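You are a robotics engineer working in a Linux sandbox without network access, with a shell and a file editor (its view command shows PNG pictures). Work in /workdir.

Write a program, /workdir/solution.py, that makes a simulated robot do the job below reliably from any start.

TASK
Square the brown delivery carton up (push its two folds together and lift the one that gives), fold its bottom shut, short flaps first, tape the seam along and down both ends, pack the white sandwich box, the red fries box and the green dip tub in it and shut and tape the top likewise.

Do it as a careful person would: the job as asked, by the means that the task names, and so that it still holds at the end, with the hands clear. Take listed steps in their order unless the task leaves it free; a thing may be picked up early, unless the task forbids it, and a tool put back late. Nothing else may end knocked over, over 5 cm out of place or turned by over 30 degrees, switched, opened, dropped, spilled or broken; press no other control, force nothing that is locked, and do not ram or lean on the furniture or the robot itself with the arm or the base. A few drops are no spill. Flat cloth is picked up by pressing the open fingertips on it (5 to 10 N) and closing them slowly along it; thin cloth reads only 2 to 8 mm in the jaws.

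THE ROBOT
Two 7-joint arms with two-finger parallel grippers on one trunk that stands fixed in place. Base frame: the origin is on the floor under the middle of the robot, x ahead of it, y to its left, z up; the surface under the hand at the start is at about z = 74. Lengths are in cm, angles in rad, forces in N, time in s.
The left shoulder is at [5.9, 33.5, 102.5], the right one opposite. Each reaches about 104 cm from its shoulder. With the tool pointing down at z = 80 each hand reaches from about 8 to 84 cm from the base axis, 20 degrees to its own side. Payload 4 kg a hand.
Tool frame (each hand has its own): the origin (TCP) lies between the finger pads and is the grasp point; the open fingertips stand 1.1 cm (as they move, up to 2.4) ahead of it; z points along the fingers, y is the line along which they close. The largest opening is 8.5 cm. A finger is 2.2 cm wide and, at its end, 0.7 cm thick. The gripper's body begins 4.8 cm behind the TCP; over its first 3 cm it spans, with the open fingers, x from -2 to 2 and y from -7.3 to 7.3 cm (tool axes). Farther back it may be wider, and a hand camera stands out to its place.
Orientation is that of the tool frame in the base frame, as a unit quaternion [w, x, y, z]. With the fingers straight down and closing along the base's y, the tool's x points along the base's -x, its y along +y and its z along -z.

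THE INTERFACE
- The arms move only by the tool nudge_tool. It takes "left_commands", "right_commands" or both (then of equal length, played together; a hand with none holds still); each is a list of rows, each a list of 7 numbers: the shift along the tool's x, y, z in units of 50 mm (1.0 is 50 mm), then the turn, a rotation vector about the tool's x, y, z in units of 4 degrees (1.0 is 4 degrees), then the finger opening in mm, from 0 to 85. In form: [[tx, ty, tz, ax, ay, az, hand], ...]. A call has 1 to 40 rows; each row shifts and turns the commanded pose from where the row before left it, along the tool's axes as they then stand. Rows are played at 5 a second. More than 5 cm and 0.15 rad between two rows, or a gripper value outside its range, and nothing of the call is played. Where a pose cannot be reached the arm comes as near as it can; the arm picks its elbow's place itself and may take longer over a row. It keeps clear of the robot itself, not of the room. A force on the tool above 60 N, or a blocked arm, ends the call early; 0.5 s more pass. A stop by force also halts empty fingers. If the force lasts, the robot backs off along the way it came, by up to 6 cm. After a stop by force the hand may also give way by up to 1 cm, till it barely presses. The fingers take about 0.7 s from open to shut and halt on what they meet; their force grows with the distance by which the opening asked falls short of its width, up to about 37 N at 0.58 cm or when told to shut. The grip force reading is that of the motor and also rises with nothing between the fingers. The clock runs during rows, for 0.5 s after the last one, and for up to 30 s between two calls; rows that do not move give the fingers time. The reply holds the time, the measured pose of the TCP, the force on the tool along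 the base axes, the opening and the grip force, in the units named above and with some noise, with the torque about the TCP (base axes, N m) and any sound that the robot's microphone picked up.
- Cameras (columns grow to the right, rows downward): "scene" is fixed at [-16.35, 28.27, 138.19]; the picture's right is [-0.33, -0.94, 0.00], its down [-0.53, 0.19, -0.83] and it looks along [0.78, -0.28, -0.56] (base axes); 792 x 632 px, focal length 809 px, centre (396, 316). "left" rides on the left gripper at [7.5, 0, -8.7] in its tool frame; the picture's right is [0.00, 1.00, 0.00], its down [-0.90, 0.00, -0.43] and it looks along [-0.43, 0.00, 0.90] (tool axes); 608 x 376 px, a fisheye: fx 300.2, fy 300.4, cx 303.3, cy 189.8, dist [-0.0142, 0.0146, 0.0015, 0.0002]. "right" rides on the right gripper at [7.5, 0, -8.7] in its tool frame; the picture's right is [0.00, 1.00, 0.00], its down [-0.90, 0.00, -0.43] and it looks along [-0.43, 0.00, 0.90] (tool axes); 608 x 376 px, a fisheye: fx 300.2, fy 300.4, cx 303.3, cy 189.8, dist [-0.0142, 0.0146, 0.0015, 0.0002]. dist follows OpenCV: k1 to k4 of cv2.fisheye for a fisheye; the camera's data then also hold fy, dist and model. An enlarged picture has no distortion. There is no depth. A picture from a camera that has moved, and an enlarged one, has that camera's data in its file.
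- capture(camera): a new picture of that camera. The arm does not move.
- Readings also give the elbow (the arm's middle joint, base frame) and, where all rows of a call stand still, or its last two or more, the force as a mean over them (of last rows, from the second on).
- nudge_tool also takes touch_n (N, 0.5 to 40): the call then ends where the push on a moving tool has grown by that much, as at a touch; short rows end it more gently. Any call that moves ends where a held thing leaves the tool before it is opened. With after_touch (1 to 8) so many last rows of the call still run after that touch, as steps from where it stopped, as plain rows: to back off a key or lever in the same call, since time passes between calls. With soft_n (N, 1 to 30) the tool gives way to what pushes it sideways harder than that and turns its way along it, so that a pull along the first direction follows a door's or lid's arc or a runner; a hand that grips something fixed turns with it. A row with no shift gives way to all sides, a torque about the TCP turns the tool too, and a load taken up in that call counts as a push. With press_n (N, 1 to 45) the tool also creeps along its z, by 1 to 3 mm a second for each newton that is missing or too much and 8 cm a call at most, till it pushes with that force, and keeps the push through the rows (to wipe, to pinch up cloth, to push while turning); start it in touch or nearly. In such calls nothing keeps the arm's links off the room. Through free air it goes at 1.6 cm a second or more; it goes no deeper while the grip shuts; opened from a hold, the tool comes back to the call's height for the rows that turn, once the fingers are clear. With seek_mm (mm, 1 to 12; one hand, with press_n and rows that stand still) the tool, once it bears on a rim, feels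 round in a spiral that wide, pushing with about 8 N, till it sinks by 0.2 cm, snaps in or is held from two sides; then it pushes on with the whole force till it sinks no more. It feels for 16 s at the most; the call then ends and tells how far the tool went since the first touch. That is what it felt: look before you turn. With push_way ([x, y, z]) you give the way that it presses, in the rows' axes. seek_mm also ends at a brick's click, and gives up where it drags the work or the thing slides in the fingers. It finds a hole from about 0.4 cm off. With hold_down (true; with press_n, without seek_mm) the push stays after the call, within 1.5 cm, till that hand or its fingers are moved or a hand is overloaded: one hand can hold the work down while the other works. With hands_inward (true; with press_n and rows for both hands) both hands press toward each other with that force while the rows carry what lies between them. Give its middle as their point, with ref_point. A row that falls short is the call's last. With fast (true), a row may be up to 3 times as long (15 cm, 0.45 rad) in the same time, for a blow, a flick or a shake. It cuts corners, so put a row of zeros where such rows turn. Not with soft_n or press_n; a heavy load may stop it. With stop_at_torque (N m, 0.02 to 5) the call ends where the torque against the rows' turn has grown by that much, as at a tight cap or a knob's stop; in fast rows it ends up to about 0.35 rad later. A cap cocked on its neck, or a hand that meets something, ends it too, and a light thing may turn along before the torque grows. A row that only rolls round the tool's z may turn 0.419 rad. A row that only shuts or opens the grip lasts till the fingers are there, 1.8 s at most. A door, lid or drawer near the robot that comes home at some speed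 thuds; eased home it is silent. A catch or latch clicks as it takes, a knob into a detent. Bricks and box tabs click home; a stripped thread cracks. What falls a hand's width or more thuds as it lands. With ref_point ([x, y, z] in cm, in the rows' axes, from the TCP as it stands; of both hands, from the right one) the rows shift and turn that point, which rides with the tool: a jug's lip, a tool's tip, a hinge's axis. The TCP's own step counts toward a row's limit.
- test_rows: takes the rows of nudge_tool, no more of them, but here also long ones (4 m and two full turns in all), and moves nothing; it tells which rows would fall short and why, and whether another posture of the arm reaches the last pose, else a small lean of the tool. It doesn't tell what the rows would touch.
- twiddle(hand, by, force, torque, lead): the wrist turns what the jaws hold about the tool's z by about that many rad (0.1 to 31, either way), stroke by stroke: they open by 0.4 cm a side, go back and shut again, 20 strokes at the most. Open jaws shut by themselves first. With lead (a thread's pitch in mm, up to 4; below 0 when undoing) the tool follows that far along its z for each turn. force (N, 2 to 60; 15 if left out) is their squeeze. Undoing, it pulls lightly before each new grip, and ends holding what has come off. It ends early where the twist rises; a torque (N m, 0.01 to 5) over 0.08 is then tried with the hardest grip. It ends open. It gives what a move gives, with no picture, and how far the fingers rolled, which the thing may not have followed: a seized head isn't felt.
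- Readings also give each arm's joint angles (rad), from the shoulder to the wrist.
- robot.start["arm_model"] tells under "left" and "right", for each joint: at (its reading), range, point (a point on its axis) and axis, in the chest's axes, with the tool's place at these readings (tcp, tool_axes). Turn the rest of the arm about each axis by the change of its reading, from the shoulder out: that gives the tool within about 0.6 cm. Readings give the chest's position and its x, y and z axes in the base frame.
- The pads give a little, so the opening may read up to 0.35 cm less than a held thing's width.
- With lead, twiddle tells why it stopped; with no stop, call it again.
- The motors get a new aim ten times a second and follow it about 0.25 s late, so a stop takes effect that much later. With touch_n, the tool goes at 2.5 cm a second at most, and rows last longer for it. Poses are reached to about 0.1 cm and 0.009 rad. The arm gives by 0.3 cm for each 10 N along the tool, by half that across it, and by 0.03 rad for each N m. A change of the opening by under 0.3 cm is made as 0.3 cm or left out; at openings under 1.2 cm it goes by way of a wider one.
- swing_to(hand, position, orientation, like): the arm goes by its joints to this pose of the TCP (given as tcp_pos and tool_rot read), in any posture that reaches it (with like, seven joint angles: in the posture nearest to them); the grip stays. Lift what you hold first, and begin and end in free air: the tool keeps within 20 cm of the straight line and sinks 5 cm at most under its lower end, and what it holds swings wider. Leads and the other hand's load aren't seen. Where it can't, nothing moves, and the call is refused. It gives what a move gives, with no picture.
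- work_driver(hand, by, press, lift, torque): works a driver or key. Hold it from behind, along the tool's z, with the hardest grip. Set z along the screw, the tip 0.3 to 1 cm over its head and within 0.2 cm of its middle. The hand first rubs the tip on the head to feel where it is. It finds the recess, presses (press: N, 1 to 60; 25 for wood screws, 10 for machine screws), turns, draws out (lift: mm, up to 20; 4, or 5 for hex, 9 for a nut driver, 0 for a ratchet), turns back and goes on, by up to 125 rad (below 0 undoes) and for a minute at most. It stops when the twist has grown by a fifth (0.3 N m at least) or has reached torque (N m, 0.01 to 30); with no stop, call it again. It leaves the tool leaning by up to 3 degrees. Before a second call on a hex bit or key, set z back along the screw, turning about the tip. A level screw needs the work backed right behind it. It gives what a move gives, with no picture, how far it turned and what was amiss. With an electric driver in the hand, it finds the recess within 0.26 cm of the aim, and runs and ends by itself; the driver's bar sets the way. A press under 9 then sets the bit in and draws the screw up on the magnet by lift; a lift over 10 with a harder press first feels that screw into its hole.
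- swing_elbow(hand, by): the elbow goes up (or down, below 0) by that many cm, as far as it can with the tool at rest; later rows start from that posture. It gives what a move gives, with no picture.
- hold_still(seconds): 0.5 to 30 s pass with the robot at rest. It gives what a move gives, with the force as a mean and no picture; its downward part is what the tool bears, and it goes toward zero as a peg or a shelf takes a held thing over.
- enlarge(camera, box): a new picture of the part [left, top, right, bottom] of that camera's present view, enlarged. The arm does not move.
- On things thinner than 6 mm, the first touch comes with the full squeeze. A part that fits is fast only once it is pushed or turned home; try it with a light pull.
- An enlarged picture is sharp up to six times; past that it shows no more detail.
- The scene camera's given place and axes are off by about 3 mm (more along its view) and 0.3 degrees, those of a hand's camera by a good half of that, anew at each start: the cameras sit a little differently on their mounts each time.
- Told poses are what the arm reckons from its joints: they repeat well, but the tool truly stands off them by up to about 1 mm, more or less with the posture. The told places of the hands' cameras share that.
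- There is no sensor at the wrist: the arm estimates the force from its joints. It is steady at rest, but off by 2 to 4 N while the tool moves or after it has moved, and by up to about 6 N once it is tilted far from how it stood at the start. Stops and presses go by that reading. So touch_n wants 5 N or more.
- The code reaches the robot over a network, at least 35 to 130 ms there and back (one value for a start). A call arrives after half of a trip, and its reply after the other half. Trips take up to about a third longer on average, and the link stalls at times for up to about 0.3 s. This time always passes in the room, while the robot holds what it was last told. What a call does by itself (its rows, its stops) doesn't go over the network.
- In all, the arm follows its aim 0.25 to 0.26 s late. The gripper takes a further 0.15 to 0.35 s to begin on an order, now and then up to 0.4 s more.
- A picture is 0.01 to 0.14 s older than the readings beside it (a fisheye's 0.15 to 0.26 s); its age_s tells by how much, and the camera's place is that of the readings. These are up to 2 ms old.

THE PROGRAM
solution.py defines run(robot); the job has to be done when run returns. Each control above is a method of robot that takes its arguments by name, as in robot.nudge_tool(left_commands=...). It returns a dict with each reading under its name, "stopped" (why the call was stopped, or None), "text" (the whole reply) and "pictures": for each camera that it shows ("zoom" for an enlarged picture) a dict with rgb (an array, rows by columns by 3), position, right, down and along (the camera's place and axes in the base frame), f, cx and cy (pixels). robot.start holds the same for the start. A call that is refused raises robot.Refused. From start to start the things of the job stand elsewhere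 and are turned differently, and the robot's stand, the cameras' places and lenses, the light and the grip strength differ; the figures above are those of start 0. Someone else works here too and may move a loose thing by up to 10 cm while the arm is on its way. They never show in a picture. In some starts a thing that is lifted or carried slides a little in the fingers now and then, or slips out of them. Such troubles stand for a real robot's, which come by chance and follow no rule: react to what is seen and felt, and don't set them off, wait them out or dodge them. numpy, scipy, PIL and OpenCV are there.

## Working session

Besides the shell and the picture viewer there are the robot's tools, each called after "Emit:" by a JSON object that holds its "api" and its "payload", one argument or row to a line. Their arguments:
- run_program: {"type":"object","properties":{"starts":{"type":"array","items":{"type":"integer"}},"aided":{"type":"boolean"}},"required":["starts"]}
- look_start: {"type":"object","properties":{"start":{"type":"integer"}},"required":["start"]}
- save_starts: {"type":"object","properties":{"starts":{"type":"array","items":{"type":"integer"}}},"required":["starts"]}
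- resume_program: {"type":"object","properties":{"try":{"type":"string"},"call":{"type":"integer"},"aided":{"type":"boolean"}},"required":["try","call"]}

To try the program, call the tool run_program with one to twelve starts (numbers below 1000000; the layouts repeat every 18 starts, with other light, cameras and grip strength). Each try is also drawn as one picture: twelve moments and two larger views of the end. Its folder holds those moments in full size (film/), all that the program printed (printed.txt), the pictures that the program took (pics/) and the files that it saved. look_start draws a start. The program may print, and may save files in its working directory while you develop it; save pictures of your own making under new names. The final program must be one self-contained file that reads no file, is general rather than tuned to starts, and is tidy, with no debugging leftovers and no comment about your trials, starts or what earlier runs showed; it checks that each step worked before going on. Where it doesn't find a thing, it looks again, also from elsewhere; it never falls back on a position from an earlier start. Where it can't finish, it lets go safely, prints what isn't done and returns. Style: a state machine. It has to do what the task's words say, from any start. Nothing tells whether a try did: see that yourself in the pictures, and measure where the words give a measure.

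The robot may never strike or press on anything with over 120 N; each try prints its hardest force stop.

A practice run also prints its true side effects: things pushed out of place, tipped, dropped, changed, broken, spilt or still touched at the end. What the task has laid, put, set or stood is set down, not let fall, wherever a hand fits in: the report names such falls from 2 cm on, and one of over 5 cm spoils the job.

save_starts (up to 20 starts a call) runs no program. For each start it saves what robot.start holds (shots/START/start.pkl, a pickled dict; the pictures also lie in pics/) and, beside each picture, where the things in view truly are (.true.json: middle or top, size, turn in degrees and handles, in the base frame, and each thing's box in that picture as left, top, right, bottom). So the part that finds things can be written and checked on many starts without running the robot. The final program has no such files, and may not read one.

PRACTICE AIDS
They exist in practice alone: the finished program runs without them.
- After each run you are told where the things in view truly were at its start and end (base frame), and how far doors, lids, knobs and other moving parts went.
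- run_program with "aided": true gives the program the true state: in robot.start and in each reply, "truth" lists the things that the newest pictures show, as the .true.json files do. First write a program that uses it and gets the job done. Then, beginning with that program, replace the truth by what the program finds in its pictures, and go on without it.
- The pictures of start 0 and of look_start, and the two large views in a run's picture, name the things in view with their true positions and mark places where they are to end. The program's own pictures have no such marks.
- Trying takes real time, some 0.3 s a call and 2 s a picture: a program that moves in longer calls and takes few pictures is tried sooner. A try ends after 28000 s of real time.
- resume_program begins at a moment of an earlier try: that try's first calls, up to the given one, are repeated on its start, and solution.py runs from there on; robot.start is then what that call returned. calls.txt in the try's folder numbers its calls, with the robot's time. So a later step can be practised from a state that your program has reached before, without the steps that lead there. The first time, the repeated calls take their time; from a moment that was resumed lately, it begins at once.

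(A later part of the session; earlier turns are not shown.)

Emit:
{"api": "run_program", "payload": {
  "starts": [290,291,292,293,294,295,296,297,298,299,300,301]
}}

```text
start 290: the program ran to its end; ended at 970 s after 435 calls; force stops 0; side effects: none; picture: runs/048_start290/film.png
truly, at the start (base frame, cm): brown delivery carton middle [62.6, -1.9, 74.2], turned -48.0 degrees; white sandwich box middle [60.5, 31.4, 77.3], turned -74.0 degrees; brown delivery carton inside top [59.3, -4.9, 82.8], turned -48.0 degrees; red fries box middle [51.3, 29.0, 77.2], turned -79.0 degrees; green dip tub middle [42.6, 26.7, 77.1], turned -76.0 degrees; black order board middle [51.8, 29.1, 74.6], turned -76.0 degrees; brown delivery carton left bottom flap middle [53.5, -5.2, 74.9], turned to 0.0 degrees (shut 90.0, open 0.0); brown delivery carton front bottom flap middle [55.6, -8.1, 74.2], turned to 0.0 degrees (shut 90.0, open 0.0); brown delivery carton left wall middle [60.3, 0.7, 74.9], turned to 2.0 degrees (shut 90.0, open 0.0); brown delivery carton back bottom flap middle [66.8, -20.8, 75.2], turned to 0.0 degrees (shut 90.0, open 0.0); brown delivery carton left top flap middle [67.0, 6.7, 74.9], turned to 0.0 degrees (shut 90.0, open 0.0); brown delivery carton right bottom flap middle [69.5, -23.2, 74.5], turned to -0.0 degrees (shut 90.0, open 0.0); brown delivery carton back wall middle [73.9, -14.6, 75.2], turned to 178.0 degrees (shut 90.0, open 0.0)
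truly, at the end (base frame, cm): brown delivery carton middle [76.6, -7.8, 79.2], turned -60.0 degrees; black order board middle [51.8, 29.1, 74.6], turned -76.0 degrees; roller grill leaflet middle [48.4, 85.1, 87.3], turned -45.0 degrees
truly, parts that move: brown delivery carton left bottom flap turns from 90 (shut) to 0 (open) degrees: 0 at the start, 0 to 129.7 on the way, 89.7 at the end; brown delivery carton front bottom flap turns from 90 (shut) to 0 (open) degrees: 0 at the start, 0 to 90.3 on the way, 90 at the end; brown delivery carton left wall turns from 90 (shut) to 0 (open) degrees: 2 at the start, 2 to 135 on the way, 89.9 at the end; brown delivery carton back bottom flap turns from 90 (shut) to 0 (open) degrees: 0 at the start, -0.1 to 90.3 on the way, 90 at the end; brown delivery carton left top flap turns from 90 (shut) to 0 (open) degrees: 0 at the start, 0 to 117.7 on the way, 90 at the end; brown delivery carton right bottom flap turns from 90 (shut) to 0 (open) degrees: -0 at the start, -0 to 127.6 on the way, 89.7 at the end; brown delivery carton back wall turns from 90 (shut) to 0 (open) degrees: 178 at the start, 45 to 178 on the way, 90.1 at the end; brown delivery carton right wall turns from 90 (shut) to 0 (open) degrees: 2 at the start, 2 to 135 on the way, 89.9 at the end
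The carton is packed and taped.

start 291: the program ran to its end; ended at 193 s after 99 calls; force stops 0; side effects: none; picture: runs/048_start291/film.png
truly, at the start (base frame, cm): brown delivery carton middle [60.7, 1.3, 74.2], turned -44.0 degrees; white sandwich box middle [46.4, 18.7, 77.3], turned -130.0 degrees; brown delivery carton inside top [57.6, -1.9, 82.8], turned -44.0 degrees; red fries box middle [39.4, 25.1, 77.2], turned -135.0 degrees; green dip tub middle [32.7, 31.1, 77.1], turned -132.0 degrees; brown delivery carton left bottom flap middle [51.9, -2.7, 74.9], turned to 0.0 degrees (shut 90.0, open 0.0); brown delivery carton front bottom flap middle [54.2, -5.4, 74.2], turned to 0.0 degrees (shut 90.0, open 0.0); brown delivery carton left wall middle [58.2, 3.8, 74.9], turned to 2.0 degrees (shut 90.0, open 0.0); black order board middle [39.7, 24.7, 74.6], turned -132.0 degrees; brown delivery carton back bottom flap middle [66.3, -17.3, 75.2], turned to 0.0 degrees (shut 90.0, open 0.0); brown delivery carton left top flap middle [64.5, 10.2, 74.9], turned to 0.0 degrees (shut 90.0, open 0.0); brown delivery carton right bottom flap middle [69.1, -19.5, 74.5], turned to -0.0 degrees (shut 90.0, open 0.0); brown delivery carton back wall middle [72.9, -10.6, 75.2], turned to 178.0 degrees (shut 90.0, open 0.0); brown delivery carton front top flap middle [67.3, 8.0, 74.2], turned to 0.0 degrees (shut 90.0, open 0.0); brown delivery carton right wall middle [75.4, -13.0, 74.5], turned to 2.0 degrees (shut 90.0, open 0.0); brown delivery carton back top flap middle [79.4, -3.9, 75.2], turned to 0.0 degrees (shut 90.0, open 0.0)
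truly, at the end (base frame, cm): white sandwich box middle [46.4, 18.7, 77.3], turned -130.0 degrees; brown delivery carton inside top [60.4, -4.4, 82.8], turned -45.0 degrees; red fries box middle [39.4, 25.1, 77.2], turned -135.0 degrees; green dip tub middle [32.7, 31.1, 77.1], turned -132.0 degrees; brown delivery carton left wall middle [61.1, 1.2, 74.9], turned to 2.0 degrees (shut 90.0, open 0.0); brown delivery carton left bottom flap middle [54.7, -5.1, 74.9], turned to 0.0 degrees (shut 90.0, open 0.0); brown delivery carton left top flap middle [67.4, 7.6, 74.9], turned to 0.0 degrees (shut 90.0, open 0.0); brown delivery carton front bottom flap middle [56.9, -7.9, 74.2], turned to 0.0 degrees (shut 90.0, open 0.0); brown delivery carton front top flap middle [70.2, 5.4, 74.2], turned to 0.0 degrees (shut 90.0, open 0.0); black order board middle [39.7, 24.7, 74.6], turned -132.0 degrees; brown delivery carton back wall middle [75.6, -13.2, 75.2], turned to 178.0 degrees (shut 90.0, open 0.0); brown delivery carton back bottom flap middle [68.9, -19.9, 75.2], turned to 0.0 degrees (shut 90.0, open 0.0); brown delivery carton back top flap middle [82.2, -6.6, 75.2], turned to 0.0 degrees (shut 90.0, open 0.0); brown delivery carton right wall middle [78.1, -15.7, 74.5], turned to 2.0 degrees (shut 90.0, open 0.0); brown delivery carton right bottom flap middle [71.7, -22.1, 74.5], turned to -0.0 degrees (shut 90.0, open 0.0); brown delivery carton right top flap middle [84.4, -9.4, 74.5], turned to -0.0 degrees (shut 90.0, open 0.0)
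truly, parts that move: brown delivery carton left bottom flap turns from 90 (shut) to 0 (open) degrees: 0 at the start, 0 to 0 on the way, 0 at the end; brown delivery carton front bottom flap turns from 90 (shut) to 0 (open) degrees: 0 at the start, 0 to 0 on the way, 0 at the end; brown delivery carton left wall turns from 90 (shut) to 0 (open) degrees: 2 at the start, 2 to 2 on the way, 2 at the end; brown delivery carton back bottom flap turns from 90 (shut) to 0 (open) degrees: 0 at the start, 0 to 0 on the way, 0 at the end; brown delivery carton left top flap turns from 90 (shut) to 0 (open) degrees: 0 at the start, 0 to 0 on the way, 0 at the end; brown delivery carton right bottom flap turns from 90 (shut) to 0 (open) degrees: -0 at the start, -0 to -0 on the way, -0 at the end; brown delivery carton back wall turns from 90 (shut) to 0 (open) degrees: 178 at the start, 178 to 178 on the way, 178 at the end; brown delivery carton front top flap turns from 90 (shut) to 0 (open) degrees: 0 at the start, 0 to 0 on the way, 0 at the end
make_room: it found no way there; nothing moved
make_room: the left arm does not get there
back_off: the left arm does not get there
make_room: the left arm does not get there
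back_off: the left arm does not get there
make_room: the left arm does not get there
back_off: the left arm does not get there
make_room: the left arm does not get there
back_off: the left arm does not get there
Not done: squaring the carton, taping its bottom, packing it, taping its top

start 292: the program ran to its end; ended at 935 s after 424 calls; force stops 0; side effects: none; picture: runs/048_start292/film.png
truly, at the start (base frame, cm): brown delivery carton middle [60.8, -13.4, 74.2], turned -45.0 degrees; white sandwich box middle [53.7, 12.1, 77.3], turned -58.0 degrees; brown delivery carton inside top [57.7, -16.6, 82.8], turned -45.0 degrees; red fries box middle [45.5, 7.3, 77.2], turned -63.0 degrees; green dip tub middle [37.7, 2.8, 77.1], turned -60.0 degrees; black order board middle [45.9, 7.6, 74.6], turned -60.0 degrees; brown delivery carton left bottom flap middle [52.0, -17.3, 74.9], turned to 0.0 degrees (shut 90.0, open 0.0); brown delivery carton front bottom flap middle [54.2, -20.1, 74.2], turned to 0.0 degrees (shut 90.0, open 0.0); brown delivery carton back bottom flap middle [66.2, -32.1, 75.2], turned to 0.0 degrees (shut 90.0, open 0.0); brown delivery carton left top flap middle [64.7, -4.6, 74.9], turned to 0.0 degrees (shut 90.0, open 0.0); brown delivery carton left wall middle [58.3, -11.0, 74.9], turned to 2.0 degrees (shut 90.0, open 0.0); brown delivery carton right bottom flap middle [68.9, -34.3, 74.5], turned to -0.0 degrees (shut 90.0, open 0.0); brown delivery carton front top flap middle [67.4, -6.8, 74.2], turned to 0.0 degrees (shut 90.0, open 0.0); brown delivery carton back wall middle [72.8, -25.5, 75.2], turned to 178.0 degrees (shut 90.0, open 0.0); brown delivery carton right wall middle [75.3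, -28.0, 74.5], turned to 2.0 degrees (shut 90.0, open 0.0); brown delivery carton back top flap middle [79.5, -18.8, 75.2], turned to 0.0 degrees (shut 90.0, open 0.0)
truly, at the end (base frame, cm): brown delivery carton middle [72.3, -16.1, 79.2], turned -65.0 degrees; roller grill leaflet middle [41.3, 78.0, 87.3], turned -45.0 degrees; brown delivery carton back wall middle [56.6, -23.6, 79.2], turned to 90.2 degrees (shut 90.0, open 0.0)
truly, parts that move: brown delivery carton left bottom flap turns from 90 (shut) to 0 (open) degrees: 0 at the start, 0 to 126.5 on the way, 89.7 at the end; brown delivery carton front bottom flap turns from 90 (shut) to 0 (open) degrees: 0 at the start, 0 to 90.3 on the way, 90 at the end; brown delivery carton back bottom flap turns from 90 (shut) to 0 (open) degrees: 0 at the start, -0.1 to 90.3 on the way, 90 at the end; brown delivery carton left top flap turns from 90 (shut) to 0 (open) degrees: 0 at the start, 0 to 117 on the way, 90 at the end; brown delivery carton left wall turns from 90 (shut) to 0 (open) degrees: 2 at the start, 2 to 135 on the way, 89.8 at the end; brown delivery carton right bottom flap turns from 90 (shut) to 0 (open) degrees: -0 at the start, -0 to 130.8 on the way, 89.7 at the end; brown delivery carton front top flap turns from 90 (shut) to 0 (open) degrees: 0 at the start, -0.3 to 90.3 on the way, 90.3 at the end; brown delivery carton back wall turns from 90 (shut) to 0 (open) degrees: 178 at the start, 45 to 178 on the way, 90.2 at the end
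The carton is packed and taped.

start 293: the program ran to its end; ended at 957 s after 421 calls; force stops 0; side effects: none; picture: runs/048_start293/film.png
truly, at the start (base frame, cm): brown delivery carton middle [60.3, -16.5, 74.2], turned -33.0 degrees; white sandwich box middle [47.6, 7.3, 77.3], turned -112.0 degrees; brown delivery carton inside top [57.9, -20.3, 82.8], turned -33.0 degrees; red fries box middle [38.9, 11.1, 77.2], turned -117.0 degrees; green dip tub middle [30.7, 14.7, 77.1], turned -114.0 degrees; brown delivery carton left bottom flap middle [52.5, -22.2, 74.9], turned to 0.0 degrees (shut 90.0, open 0.0); black order board middle [39.4, 10.9, 74.6], turned -114.0 degrees; brown delivery carton front bottom flap middle [55.3, -24.4, 74.2], turned to 0.0 degrees (shut 90.0, open 0.0); brown delivery carton left top flap middle [62.3, -7.1, 74.9], turned to 0.0 degrees (shut 90.0, open 0.0); brown delivery carton left wall middle [57.4, -14.6, 74.9], turned to 2.0 degrees (shut 90.0, open 0.0); brown delivery carton front top flap middle [65.4, -8.6, 74.2], turned to 0.0 degrees (shut 90.0, open 0.0); brown delivery carton back bottom flap middle [69.5, -33.6, 75.2], turned to 0.0 degrees (shut 90.0, open 0.0); brown delivery carton back wall middle [74.6, -25.7, 75.2], turned to 178.0 degrees (shut 90.0, open 0.0); brown delivery carton right bottom flap middle [72.7, -35.2, 74.5], turned to -0.0 degrees (shut 90.0, open 0.0); brown delivery carton right wall middle [77.6, -27.6, 74.5], turned to 2.0 degrees (shut 90.0, open 0.0); brown delivery carton back top flap middle [79.7, -17.8, 75.2], turned to 0.0 degrees (shut 90.0, open 0.0)
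truly, at the end (base frame, cm): brown delivery carton middle [71.0, -15.8, 79.2], turned -65.0 degrees; roller grill leaflet middle [41.3, 78.0, 87.3], turned -45.0 degrees; brown delivery carton back wall middle [55.2, -23.1, 79.2], turned to 90.2 degrees (shut 90.0, open 0.0); brown delivery carton back top flap middle [59.1, -21.3, 84.3], turned to 90.0 degrees (shut 90.0, open 0.0)
truly, parts that move: brown delivery carton left bottom flap turns from 90 (shut) to 0 (open) degrees: 0 at the start, 0 to 128.3 on the way, 89.7 at the end; brown delivery carton front bottom flap turns from 90 (shut) to 0 (open) degrees: 0 at the start, -0.1 to 90.3 on the way, 90 at the end; brown delivery carton left top flap turns from 90 (shut) to 0 (open) degrees: 0 at the start, 0 to 118.2 on the way, 90 at the end; brown delivery carton left wall turns from 90 (shut) to 0 (open) degrees: 2 at the start, 2 to 135 on the way, 89.8 at the end; brown delivery carton front top flap turns from 90 (shut) to 0 (open) degrees: 0 at the start, -1 to 90.3 on the way, 90.3 at the end; brown delivery carton back bottom flap turns from 90 (shut) to 0 (open) degrees: 0 at the start, -0.3 to 90.3 on the way, 90 at the end; brown delivery carton back wall turns from 90 (shut) to 0 (open) degrees: 178 at the start, 45 to 178 on the way, 90.2 at the end; brown delivery carton right bottom flap turns from 90 (shut) to 0 (open) degrees: -0 at the start, -0 to 128.1 on the way, 89.7 at the end
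The carton is packed and taped.

start 294: the program ran to its end; ended at 988 s after 444 calls; force stops 0; side effects: none; picture: runs/048_start294/film.png
truly, at the start (base frame, cm): brown delivery carton middle [63.8, -10.7, 74.2], turned -53.0 degrees; white sandwich box middle [59.2, 18.8, 77.3], turned -51.0 degrees; brown delivery carton inside top [60.3, -13.4, 82.8], turned -53.0 degrees; red fries box middle [51.7, 13.0, 77.2], turned -56.0 degrees; green dip tub middle [44.5, 7.6, 77.1], turned -53.0 degrees; black order board middle [52.1, 13.4, 74.6], turned -53.0 degrees; brown delivery carton left bottom flap middle [54.5, -13.2, 74.9], turned to 0.0 degrees (shut 90.0, open 0.0); brown delivery carton front bottom flap middle [56.3, -16.3, 74.2], turned to 0.0 degrees (shut 90.0, open 0.0); brown delivery carton left wall middle [61.8, -7.9, 74.9], turned to 2.0 degrees (shut 90.0, open 0.0); brown delivery carton back bottom flap middle [66.4, -29.9, 75.2], turned to 0.0 degrees (shut 90.0, open 0.0); brown delivery carton right bottom flap middle [68.8, -32.5, 74.5], turned to -0.0 degrees (shut 90.0, open 0.0); brown delivery carton left top flap middle [69.0, -2.5, 74.9], turned to 0.0 degrees (shut 90.0, open 0.0)
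truly, at the end (base frame, cm): brown delivery carton middle [74.5, -14.8, 79.2], turned -61.0 degrees; roller grill leaflet middle [44.8, 81.6, 87.3], turned -45.0 degrees
truly, parts that move: brown delivery carton left bottom flap turns from 90 (shut) to 0 (open) degrees: 0 at the start, 0 to 131.2 on the way, 89.7 at the end; brown delivery carton front bottom flap turns from 90 (shut) to 0 (open) degrees: 0 at the start, 0 to 90.3 on the way, 90 at the end; brown delivery carton left wall turns from 90 (shut) to 0 (open) degrees: 2 at the start, 2 to 135 on the way, 89.9 at the end; brown delivery carton back bottom flap turns from 90 (shut) to 0 (open) degrees: 0 at the start, -0.4 to 90.3 on the way, 90 at the end; brown delivery carton right bottom flap turns from 90 (shut) to 0 (open) degrees: -0 at the start, -0 to 125.9 on the way, 89.7 at the end; brown delivery carton left top flap turns from 90 (shut) to 0 (open) degrees: 0 at the start, 0 to 117.4 on the way, 90 at the end; brown delivery carton right wall turns from 90 (shut) to 0 (open) degrees: 2 at the start, 2 to 128.8 on the way, 89.9 at the end; brown delivery carton back wall turns from 90 (shut) to 0 (open) degrees: 178 at the start, 45 to 178 on the way, 90.1 at the end
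The carton is packed and taped.

start 295: the program ran to its end; ended at 1615 s after 727 calls; force stops 0; side effects: none; picture: runs/048_start295/film.png
truly, at the start (base frame, cm): brown delivery carton middle [60.8, -15.5, 74.2], turned -100.0 degrees; white sandwich box middle [87.9, 13.3, 77.3], turned -89.0 degrees; brown delivery carton inside top [56.4, -14.8, 82.8], turned -100.0 degrees; red fries box middle [78.4, 13.5, 77.2], turned -94.0 degrees; green dip tub middle [69.4, 13.7, 77.1], turned -91.0 degrees; brown delivery carton front bottom flap middle [51.5, -13.9, 74.2], turned to 0.0 degrees (shut 90.0, open 0.0); brown delivery carton back bottom flap middle [48.6, -30.6, 75.2], turned to 0.0 degrees (shut 90.0, open 0.0); brown delivery carton left bottom flap middle [52.5, -10.5, 74.9], turned to 0.0 degrees (shut 90.0, open 0.0); brown delivery carton back wall middle [57.8, -32.3, 75.2], turned to 178.0 degrees (shut 90.0, open 0.0); brown delivery carton left wall middle [61.4, -12.1, 74.9], turned to 2.0 degrees (shut 90.0, open 0.0); brown delivery carton front top flap middle [70.0, -17.2, 74.2], turned to 0.0 degrees (shut 90.0, open 0.0); brown delivery carton left top flap middle [70.3, -13.6, 74.9], turned to 0.0 degrees (shut 90.0, open 0.0); brown delivery carton back top flap middle [67.1, -33.9, 75.2], turned to 0.0 degrees (shut 90.0, open 0.0)
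truly, at the end (base frame, cm): brown delivery carton middle [70.1, -20.8, 79.2], turned -66.0 degrees; brown delivery carton back wall middle [54.2, -27.9, 79.2], turned to 90.4 degrees (shut 90.0, open 0.0); brown delivery carton back top flap middle [58.2, -26.2, 84.3], turned to 90.0 degrees (shut 90.0, open 0.0); brown delivery carton right top flap middle [65.3, -31.6, 83.9], turned to 90.0 degrees (shut 90.0, open 0.0)
truly, parts that move: brown delivery carton front bottom flap turns from 90 (shut) to 0 (open) degrees: 0 at the start, -0.2 to 90.3 on the way, 90 at the end; brown delivery carton back bottom flap turns from 90 (shut) to 0 (open) degrees: 0 at the start, 0 to 90.3 on the way, 90 at the end; brown delivery carton left bottom flap turns from 90 (shut) to 0 (open) degrees: 0 at the start, 0 to 126.8 on the way, 89.7 at the end; brown delivery carton back wall turns from 90 (shut) to 0 (open) degrees: 178 at the start, 45 to 178 on the way, 90.4 at the end; brown delivery carton left wall turns from 90 (shut) to 0 (open) degrees: 2 at the start, 2 to 135 on the way, 89.6 at the end; brown delivery carton front top flap turns from 90 (shut) to 0 (open) degrees: 0 at the start, -2.9 to 90.3 on the way, 90.3 at the end; brown delivery carton left top flap turns from 90 (shut) to 0 (open) degrees: 0 at the start, 0 to 117.1 on the way, 90 at the end; brown delivery carton back top flap turns from 90 (shut) to 0 (open) degrees: 0 at the start, -3.5 to 90.3 on the way, 90 at the end
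inspect: the tape does not cover the seam and both ends
tape: the tape gun slipped out of the fingers
tape: the right arm does not get there
inspect: the tape does not cover the seam and both ends
return_gun: the tape gun slipped out of the fingers
slide_food: the sandwich box lies where no hand gets at it
pass_on: the sandwich box slipped out of the fingers
pass_on: the fingers do not get down beside the sandwich box
pass_on: the fingers do not get down beside the sandwich box
The carton is packed and taped.

start 296: the program ran to its end; ended at 1132 s after 508 calls; force stops 0; side effects: none; picture: runs/048_start296/film.png
truly, at the start (base frame, cm): brown delivery carton middle [60.6, -10.1, 74.2], turned -53.0 degrees; white sandwich box middle [52.6, 12.3, 77.3], turned -135.0 degrees; brown delivery carton inside top [57.0, -12.8, 82.8], turned -53.0 degrees; red fries box middle [46.1, 19.2, 77.2], turned -140.0 degrees; green dip tub middle [40.0, 25.8, 77.1], turned -137.0 degrees; black order board middle [46.5, 18.9, 74.6], turned -137.0 degrees; brown delivery carton front bottom flap middle [53.0, -15.7, 74.2], turned to 0.0 degrees (shut 90.0, open 0.0); brown delivery carton left bottom flap middle [51.2, -12.7, 74.9], turned to 0.0 degrees (shut 90.0, open 0.0); brown delivery carton back bottom flap middle [63.1, -29.4, 75.2], turned to 0.0 degrees (shut 90.0, open 0.0); brown delivery carton left wall middle [58.5, -7.3, 74.9], turned to 2.0 degrees (shut 90.0, open 0.0); brown delivery carton right bottom flap middle [65.6, -31.9, 74.5], turned to -0.0 degrees (shut 90.0, open 0.0); brown delivery carton left top flap middle [65.7, -1.9, 74.9], turned to 0.0 degrees (shut 90.0, open 0.0); brown delivery carton back wall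 middle [70.7, -23.8, 75.2], turned to 178.0 degrees (shut 90.0, open 0.0); brown delivery carton right wall middle [72.8, -26.6, 74.5], turned to 2.0 degrees (shut 90.0, open 0.0); brown delivery carton front top flap middle [68.1, -4.5, 74.2], turned to 0.0 degrees (shut 90.0, open 0.0); brown delivery carton back top flap middle [78.2, -18.2, 75.2], turned to 0.0 degrees (shut 90.0, open 0.0)
truly, at the end (base frame, cm): brown delivery carton middle [71.9, -14.5, 79.2], turned -64.0 degrees; roller grill leaflet middle [41.3, 78.0, 87.3], turned -45.0 degrees
truly, parts that move: brown delivery carton front bottom flap turns from 90 (shut) to 0 (open) degrees: 0 at the start, 0 to 90.3 on the way, 90 at the end; brown delivery carton left bottom flap turns from 90 (shut) to 0 (open) degrees: 0 at the start, 0 to 129.8 on the way, 89.7 at the end; brown delivery carton back bottom flap turns from 90 (shut) to 0 (open) degrees: 0 at the start, 0 to 90.3 on the way, 90 at the end; brown delivery carton left wall turns from 90 (shut) to 0 (open) degrees: 2 at the start, 2 to 135 on the way, 90.3 at the end; brown delivery carton right bottom flap turns from 90 (shut) to 0 (open) degrees: -0 at the start, -0 to 127 on the way, 89.7 at the end; brown delivery carton left top flap turns from 90 (shut) to 0 (open) degrees: 0 at the start, 0 to 117.8 on the way, 90 at the end; brown delivery carton back wall turns from 90 (shut) to 0 (open) degrees: 178 at the start, 45 to 178 on the way, 89.7 at the end; brown delivery carton right wall turns from 90 (shut) to 0 (open) degrees: 2 at the start, 2 to 135 on the way, 90.3 at the end
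inspect: the tape does not cover the seam and both ends
The carton is packed and taped.

start 297: the program ran to its end; ended at 1010 s after 449 calls; force stops 0; side effects: none; picture: runs/048_start297/film.png
truly, at the start (base frame, cm): white sandwich box middle [75.4, 18.4, 77.3], turned 15.0 degrees; brown delivery carton inside top [63.5, -20.7, 82.8], turned -101.0 degrees; red fries box middle [77.5, 9.2, 77.2], turned 10.0 degrees; green dip tub middle [79.6, 0.4, 77.1], turned 13.0 degrees; brown delivery carton back bottom flap middle [55.5, -36.4, 75.2], turned to 0.0 degrees (shut 90.0, open 0.0); brown delivery carton right bottom flap middle [55.2, -39.9, 74.5], turned to -0.0 degrees (shut 90.0, open 0.0); brown delivery carton front bottom flap middle [58.7, -19.7, 74.2], turned to 0.0 degrees (shut 90.0, open 0.0); brown delivery carton left bottom flap middle [59.8, -16.4, 74.9], turned to 0.0 degrees (shut 90.0, open 0.0); brown delivery carton back wall middle [64.7, -38.2, 75.2], turned to 178.0 degrees (shut 90.0, open 0.0); brown delivery carton right wall middle [64.0, -41.7, 74.5], turned to 2.0 degrees (shut 90.0, open 0.0); brown delivery carton left wall middle [68.6, -18.1, 74.9], turned to 2.0 degrees (shut 90.0, open 0.0); brown delivery carton back top flap middle [73.9, -40.0, 75.2], turned to 0.0 degrees (shut 90.0, open 0.0); brown delivery carton right top flap middle [72.8, -43.4, 74.5], turned to -0.0 degrees (shut 90.0, open 0.0); brown delivery carton front top flap middle [77.1, -23.3, 74.2], turned to 0.0 degrees (shut 90.0, open 0.0); brown delivery carton left top flap middle [77.4, -19.8, 74.9], turned to 0.0 degrees (shut 90.0, open 0.0)
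truly, at the end (base frame, cm): brown delivery carton middle [70.6, -19.9, 79.2], turned -67.0 degrees; brown delivery carton back wall middle [54.6, -26.6, 79.2], turned to 90.3 degrees (shut 90.0, open 0.0); brown delivery carton back top flap middle [58.6, -25.0, 84.3], turned to 90.0 degrees (shut 90.0, open 0.0); brown delivery carton right top flap middle [65.6, -30.5, 83.9], turned to 90.0 degrees (shut 90.0, open 0.0)
truly, parts that move: brown delivery carton back bottom flap turns from 90 (shut) to 0 (open) degrees: 0 at the start, 0 to 90.3 on the way, 90 at the end; brown delivery carton right bottom flap turns from 90 (shut) to 0 (open) degrees: -0 at the start, -0 to 128.6 on the way, 89.7 at the end; brown delivery carton front bottom flap turns from 90 (shut) to 0 (open) degrees: 0 at the start, 0 to 90.3 on the way, 90 at the end; brown delivery carton left bottom flap turns from 90 (shut) to 0 (open) degrees: 0 at the start, 0 to 129.3 on the way, 89.7 at the end; brown delivery carton back wall turns from 90 (shut) to 0 (open) degrees: 178 at the start, 45 to 178 on the way, 90.3 at the end; brown delivery carton right wall turns from 90 (shut) to 0 (open) degrees: 2 at the start, 2 to 135 on the way, 89.7 at the end; brown delivery carton left wall turns from 90 (shut) to 0 (open) degrees: 2 at the start, 2 to 135 on the way, 89.7 at the end; brown delivery carton back top flap turns from 90 (shut) to 0 (open) degrees: 0 at the start, -0.4 to 90.3 on the way, 90 at the end
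The carton is packed and taped.

start 298: the program ran to its end; ended at 930 s after 415 calls; force stops 0; side effects: none; picture: runs/048_start298/film.png
truly, at the start (base frame, cm): brown delivery carton middle [61.5, -12.9, 74.2], turned -55.0 degrees; white sandwich box middle [58.1, 19.7, 77.3], turned -103.0 degrees; brown delivery carton inside top [57.8, -15.5, 82.8], turned -55.0 degrees; red fries box middle [48.9, 22.1, 77.2], turned -108.0 degrees; green dip tub middle [40.2, 24.4, 77.1], turned -105.0 degrees; brown delivery carton left bottom flap middle [52.1, -15.2, 74.9], turned to 0.0 degrees (shut 90.0, open 0.0); brown delivery carton front bottom flap middle [53.8, -18.3, 74.2], turned to 0.0 degrees (shut 90.0, open 0.0); brown delivery carton left wall middle [59.5, -10.1, 74.9], turned to 2.0 degrees (shut 90.0, open 0.0); black order board middle [49.4, 22.0, 74.6], turned -105.0 degrees; brown delivery carton back bottom flap middle [63.5, -32.2, 75.2], turned to 0.0 degrees (shut 90.0, open 0.0); brown delivery carton back wall middle [71.2, -26.9, 75.2], turned to 178.0 degrees (shut 90.0, open 0.0); brown delivery carton right bottom flap middle [65.8, -34.9, 74.5], turned to -0.0 degrees (shut 90.0, open 0.0); brown delivery carton left top flap middle [66.8, -4.9, 74.9], turned to 0.0 degrees (shut 90.0, open 0.0); brown delivery carton front top flap middle [69.2, -7.6, 74.2], turned to 0.0 degrees (shut 90.0, open 0.0); brown delivery carton right wall middle [73.2, -29.8, 74.5], turned to 2.0 degrees (shut 90.0, open 0.0); brown delivery carton back top flap middle [78.9, -21.5, 75.2], turned to 0.0 degrees (shut 90.0, open 0.0)
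truly, at the end (base frame, cm): brown delivery carton middle [70.9, -14.6, 79.2], turned -64.0 degrees; roller grill leaflet middle [41.3, 78.0, 87.3], turned -45.0 degrees; brown delivery carton back wall middle [55.3, -22.3, 79.2], turned to 90.3 degrees (shut 90.0, open 0.0); black order board middle [49.4, 22.0, 74.6], turned -105.0 degrees
truly, parts that move: brown delivery carton left bottom flap turns from 90 (shut) to 0 (open) degrees: 0 at the start, 0 to 128.8 on the way, 89.7 at the end; brown delivery carton front bottom flap turns from 90 (shut) to 0 (open) degrees: 0 at the start, -0.2 to 90.3 on the way, 90 at the end; brown delivery carton left wall turns from 90 (shut) to 0 (open) degrees: 2 at the start, 2 to 135 on the way, 89.7 at the end; brown delivery carton back bottom flap turns from 90 (shut) to 0 (open) degrees: 0 at the start, 0 to 90.3 on the way, 90 at the end; brown delivery carton back wall turns from 90 (shut) to 0 (open) degrees: 178 at the start, 45 to 178 on the way, 90.3 at the end; brown delivery carton right bottom flap turns from 90 (shut) to 0 (open) degrees: -0 at the start, -0 to 128.1 on the way, 89.7 at the end; brown delivery carton left top flap turns from 90 (shut) to 0 (open) degrees: 0 at the start, 0 to 116.3 on the way, 90 at the end; brown delivery carton front top flap turns from 90 (shut) to 0 (open) degrees: 0 at the start, -0.5 to 90.3 on the way, 90.3 at the end
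The carton is packed and taped.

start 299: the program ran to its end; ended at 907 s after 417 calls; force stops 0; side effects: none; picture: runs/048_start299/film.png
truly, at the start (base frame, cm): brown delivery carton middle [64.5, -12.7, 74.2], turned -57.0 degrees; white sandwich box middle [45.7, 17.7, 77.3], turned 111.0 degrees; brown delivery carton inside top [60.7, -15.2, 82.8], turned -57.0 degrees; red fries box middle [54.7, 20.8, 77.2], turned 106.0 degrees; green dip tub middle [63.2, 23.7, 77.1], turned 109.0 degrees; black order board middle [54.2, 20.6, 74.6], turned 109.0 degrees; brown delivery carton left bottom flap middle [55.0, -14.7, 74.9], turned to 0.0 degrees (shut 90.0, open 0.0); brown delivery carton front bottom flap middle [56.6, -17.9, 74.2], turned to 0.0 degrees (shut 90.0, open 0.0); brown delivery carton back bottom flap middle [66.0, -32.1, 75.2], turned to 0.0 degrees (shut 90.0, open 0.0); brown delivery carton left wall middle [62.5, -9.8, 74.9], turned to 2.0 degrees (shut 90.0, open 0.0); brown delivery carton right bottom flap middle [68.2, -34.8, 74.5], turned to -0.0 degrees (shut 90.0, open 0.0); brown delivery carton back wall middle [73.8, -26.9, 75.2], turned to 178.0 degrees (shut 90.0, open 0.0); brown delivery carton right wall middle [75.7, -29.9, 74.5], turned to 2.0 degrees (shut 90.0, open 0.0); brown delivery carton left top flap middle [70.0, -4.9, 74.9], turned to 0.0 degrees (shut 90.0, open 0.0); brown delivery carton front top flap middle [72.3, -7.6, 74.2], turned to 0.0 degrees (shut 90.0, open 0.0)
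truly, at the end (base frame, cm): brown delivery carton middle [73.7, -12.1, 79.2], turned -63.0 degrees; roller grill leaflet middle [44.8, 81.6, 87.3], turned -45.0 degrees
truly, parts that move: brown delivery carton left bottom flap turns from 90 (shut) to 0 (open) degrees: 0 at the start, 0 to 130.4 on the way, 89.7 at the end; brown delivery carton front bottom flap turns from 90 (shut) to 0 (open) degrees: 0 at the start, 0 to 90.3 on the way, 90 at the end; brown delivery carton back bottom flap turns from 90 (shut) to 0 (open) degrees: 0 at the start, -0.1 to 90.3 on the way, 90 at the end; brown delivery carton left wall turns from 90 (shut) to 0 (open) degrees: 2 at the start, 2 to 135 on the way, 89.8 at the end; brown delivery carton right bottom flap turns from 90 (shut) to 0 (open) degrees: -0 at the start, -0 to 126.7 on the way, 89.7 at the end; brown delivery carton back wall turns from 90 (shut) to 0 (open) degrees: 178 at the start, 45 to 178 on the way, 90.2 at the end; brown delivery carton right wall turns from 90 (shut) to 0 (open) degrees: 2 at the start, 2 to 135 on the way, 89.8 at the end; brown delivery carton left top flap turns from 90 (shut) to 0 (open) degrees: 0 at the start, 0 to 117.4 on the way, 90 at the end
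The carton is packed and taped.

start 300: the program ran to its end; ended at 1010 s after 441 calls; force stops 0; side effects: none; picture: runs/048_start300/film.png
truly, at the start (base frame, cm): brown delivery carton middle [58.5, -17.5, 74.2], turned -90.0 degrees; white sandwich box middle [61.9, 16.9, 77.3], turned 70.0 degrees; brown delivery carton inside top [54.0, -17.5, 82.8], turned -90.0 degrees; red fries box middle [70.8, 13.4, 77.2], turned 65.0 degrees; green dip tub middle [79.1, 10.1, 77.1], turned 68.0 degrees; brown delivery carton back bottom flap middle [49.1, -34.5, 75.2], turned to 0.0 degrees (shut 90.0, open 0.0); brown delivery carton right bottom flap middle [49.5, -38.0, 74.5], turned to -0.0 degrees (shut 90.0, open 0.0); brown delivery carton back wall middle [58.5, -34.5, 75.2], turned to 178.0 degrees (shut 90.0, open 0.0); brown delivery carton front bottom flap middle [49.1, -17.5, 74.2], turned to 0.0 degrees (shut 90.0, open 0.0); brown delivery carton right wall middle [58.5, -38.0, 74.5], turned to 2.0 degrees (shut 90.0, open 0.0); brown delivery carton left bottom flap middle [49.5, -14.0, 74.9], turned to 0.0 degrees (shut 90.0, open 0.0); brown delivery carton left wall middle [58.5, -14.0, 74.9], turned to 2.0 degrees (shut 90.0, open 0.0); brown delivery carton back top flap middle [67.9, -34.5, 75.2], turned to 0.0 degrees (shut 90.0, open 0.0); brown delivery carton right top flap middle [67.5, -38.0, 74.5], turned to -0.0 degrees (shut 90.0, open 0.0); brown delivery carton front top flap middle [67.9, -17.5, 74.2], turned to 0.0 degrees (shut 90.0, open 0.0); brown delivery carton left top flap middle [67.5, -14.0, 74.9], turned to 0.0 degrees (shut 90.0, open 0.0)
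truly, at the end (base frame, cm): brown delivery carton middle [65.3, -22.4, 79.2], turned -66.0 degrees; brown delivery carton back top flap middle [53.4, -27.6, 84.3], turned to 90.1 degrees (shut 90.0, open 0.0); brown delivery carton back wall middle [49.4, -29.4, 79.2], turned to 90.1 degrees (shut 90.0, open 0.0); brown delivery carton right top flap middle [60.5, -33.1, 83.9], turned to 90.0 degrees (shut 90.0, open 0.0); brown delivery carton right wall middle [62.2, -37.1, 79.2], turned to 89.9 degrees (shut 90.0, open 0.0); brown delivery carton left top flap middle [54.2, -18.7, 83.9], turned to 90.0 degrees (shut 90.0, open 0.0); brown delivery carton front top flap middle [61.4, -24.1, 84.3], turned to 90.3 degrees (shut 90.0, open 0.0); red tape gun middle [62.7, -59.1, 76.9], turned -1.0 degrees
truly, parts that move: brown delivery carton back bottom flap turns from 90 (shut) to 0 (open) degrees: 0 at the start, -0.1 to 90.3 on the way, 90 at the end; brown delivery carton right bottom flap turns from 90 (shut) to 0 (open) degrees: -0 at the start, -0 to 127.2 on the way, 89.7 at the end; brown delivery carton back wall turns from 90 (shut) to 0 (open) degrees: 178 at the start, 45 to 178 on the way, 90.1 at the end; brown delivery carton front bottom flap turns from 90 (shut) to 0 (open) degrees: 0 at the start, 0 to 90.3 on the way, 90 at the end; brown delivery carton right wall turns from 90 (shut) to 0 (open) degrees: 2 at the start, 2 to 135 on the way, 89.9 at the end; brown delivery carton left bottom flap turns from 90 (shut) to 0 (open) degrees: 0 at the start, 0 to 128.9 on the way, 89.7 at the end; brown delivery carton left wall turns from 90 (shut) to 0 (open) degrees: 2 at the start, 2 to 135 on the way, 89.9 at the end; brown delivery carton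 back top flap turns from 90 (shut) to 0 (open) degrees: 0 at the start, -0.6 to 90.3 on the way, 90.1 at the end
The carton is packed and taped.

start 301: the program ran to its end; ended at 989 s after 435 calls; force stops 0; side effects: none; picture: runs/048_start301/film.png
truly, at the start (base frame, cm): brown delivery carton middle [60.8, -13.4, 74.2], turned -45.0 degrees; white sandwich box middle [51.3, 15.2, 77.3], turned -43.0 degrees; brown delivery carton inside top [57.7, -16.6, 82.8], turned -45.0 degrees; red fries box middle [44.5, 8.5, 77.2], turned -48.0 degrees; green dip tub middle [38.2, 2.1, 77.1], turned -45.0 degrees; black order board middle [44.9, 8.8, 74.6], turned -45.0 degrees; brown delivery carton back bottom flap middle [66.2, -32.1, 75.2], turned to 0.0 degrees (shut 90.0, open 0.0); brown delivery carton front bottom flap middle [54.2, -20.1, 74.2], turned to 0.0 degrees (shut 90.0, open 0.0); brown delivery carton right bottom flap middle [68.9, -34.3, 74.5], turned to -0.0 degrees (shut 90.0, open 0.0); brown delivery carton left bottom flap middle [52.0, -17.3, 74.9], turned to 0.0 degrees (shut 90.0, open 0.0); brown delivery carton left top flap middle [64.7, -4.6, 74.9], turned to 0.0 degrees (shut 90.0, open 0.0); brown delivery carton left wall middle [58.3, -11.0, 74.9], turned to 2.0 degrees (shut 90.0, open 0.0); brown delivery carton back wall middle [72.8, -25.5, 75.2], turned to 178.0 degrees (shut 90.0, open 0.0); brown delivery carton front top flap middle [67.4, -6.8, 74.2], turned to 0.0 degrees (shut 90.0, open 0.0); brown delivery carton right wall middle [75.3, -28.0, 74.5], turned to 2.0 degrees (shut 90.0, open 0.0); brown delivery carton back top flap middle [79.5, -18.8, 75.2], turned to 0.0 degrees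 (shut 90.0, open 0.0)
truly, at the end (base frame, cm): brown delivery carton middle [72.8, -16.4, 79.2], turned -64.0 degrees; roller grill leaflet middle [41.3, 78.0, 87.3], turned -45.0 degrees; brown delivery carton back wall middle [57.2, -24.1, 79.2], turned to 90.2 degrees (shut 90.0, open 0.0)
truly, parts that move: brown delivery carton back bottom flap turns from 90 (shut) to 0 (open) degrees: 0 at the start, -0.1 to 90.3 on the way, 90 at the end; brown delivery carton front bottom flap turns from 90 (shut) to 0 (open) degrees: 0 at the start, -0.1 to 90.3 on the way, 90 at the end; brown delivery carton right bottom flap turns from 90 (shut) to 0 (open) degrees: -0 at the start, -0 to 126.5 on the way, 89.7 at the end; brown delivery carton left bottom flap turns from 90 (shut) to 0 (open) degrees: 0 at the start, 0 to 130.6 on the way, 89.7 at the end; brown delivery carton left top flap turns from 90 (shut) to 0 (open) degrees: 0 at the start, 0 to 117.8 on the way, 90 at the end; brown delivery carton left wall turns from 90 (shut) to 0 (open) degrees: 2 at the start, 2 to 135 on the way, 89.8 at the end; brown delivery carton back wall turns from 90 (shut) to 0 (open) degrees: 178 at the start, 45 to 178 on the way, 90.2 at the end; brown delivery carton front top flap turns from 90 (shut) to 0 (open) degrees: 0 at the start, -0.2 to 90.3 on the way, 90.3 at the end
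The carton is packed and taped.
```

```bash
cd /workdir; cat tmp/v65.out; ls runs/048_start291 runs/048_start291/film; head -c 5000 runs/048_start291/calls.txt | cut -c1-220
```

```text
runs/043_start272/look_0197_likeliest.pkl looks_like:216<turn:315 None 2.0 29.4 (  0.2  -1.6  29.6) (  0.4   0.5   0.2)
runs/043_start273/look_0268_food.pkl locate_food:618 sandwich box 0.0 178.6
runs/043_start284/look_0231_likeliest.pkl looks_like:216<turn:315 None 4.9 49.5 ( -5.2   4.7  47.7) ( -0.3   4.9  -1.9)
likeliest 154 [[ 0.    0.11  4.92]
 [ 0.    0.   49.54]]
carton 207 [[0.   0.1  0.44]
 [0.   0.43 2.74]]
gun 49 [[0.   0.07 0.14]
 [0.   0.2  0.82]]
food 77 [[  0.01   0.09   0.3 ]
 [  0.     0.23 178.62]]
runs/048_start291:
calls.txt
film
film.png
pics
printed.txt
solution.py

runs/048_start291/film:
00_0s.png
01_27s.png
02_37s.png
03_52s.png
04_69s.png
05_87s.png
06_93s.png
07_111s.png
08_130s.png
09_149s.png
10_168s.png
11_193s.png
1 0.1 s capture
2 0.7 s capture
3 1.0 s capture
4 19.2 s swing_to
5 23.1 s swing_to
6 27.0 s swing_to
7 28.8 s swing_to
8 30.8 s nudge_tool
9 30.9 s capture
10 31.4 s capture
11 31.7 s capture
12 34.2 s nudge_tool
13 37.1 s nudge_tool
14 42.4 s nudge_tool
15 45.4 s swing_to
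16 48.6 s swing_to
17 50.7 s swing_to
18 51.9 s nudge_tool
19 52.1 s capture
20 52.5 s capture
21 52.9 s capture
22 61.1 s nudge_tool
23 61.3 s capture
24 61.7 s capture
25 62.0 s capture
26 66.1 s nudge_tool
27 69.0 s nudge_tool
28 72.3 s nudge_tool
29 73.2 s nudge_tool
30 74.0 s nudge_tool
31 77.2 s swing_to
32 80.5 s swing_to
33 82.1 s swing_to
34 83.5 s swing_to
35 85.5 s nudge_tool
36 87.3 s nudge_tool
37 88.4 s nudge_tool
38 93.1 s nudge_tool
39 93.3 s capture
40 93.7 s capture
41 94.1 s capture
42 98.8 s nudge_tool
43 101.8 s nudge_tool
44 102.8 s nudge_tool
45 103.7 s nudge_tool
46 104.5 s nudge_tool
47 105.3 s nudge_tool
48 107.2 s nudge_tool
49 109.7 s nudge_tool
50 110.8 s nudge_tool
51 113.7 s swing_to
52 117.0 s swing_to
53 119.5 s swing_to
54 121.2 s nudge_tool
55 121.3 s capture
56 121.8 s capture
57 122.1 s capture
58 127.3 s nudge_tool
59 130.1 s nudge_tool
60 131.2 s nudge_tool
61 132.0 s nudge_tool
62 132.8 s nudge_tool
63 134.7 s nudge_tool
64 137.2 s nudge_tool
65 138.3 s nudge_tool
66 141.4 s swing_to
67 144.7 s swing_to
68 147.1 s swing_to
69 148.7 s nudge_tool
70 148.8 s capture
71 149.3 s capture
72 149.6 s capture
73 154.4 s nudge_tool
74 157.2 s nudge_tool
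75 158.3 s nudge_tool
76 159.1 s nudge_tool
77 159.9 s nudge_tool
78 161.8 s nudge_tool
79 164.3 s nudge_tool
80 165.4 s nudge_tool
81 168.3 s swing_to
82 171.3 s swing_to
83 173.8 s swing_to
84 175.4 s nudge_tool
85 175.6 s capture
86 176.0 s capture
87 176.4 s capture
88 181.2 s nudge_tool
89 184.2 s nudge_tool
90 185.2 s nudge_tool
91 186.1 s nudge_tool
92 186.9 s nudge_tool
93 187.8 s nudge_tool
94 189.4 s nudge_tool
95 192.2 s nudge_tool
96 193.2 s nudge_tool
```

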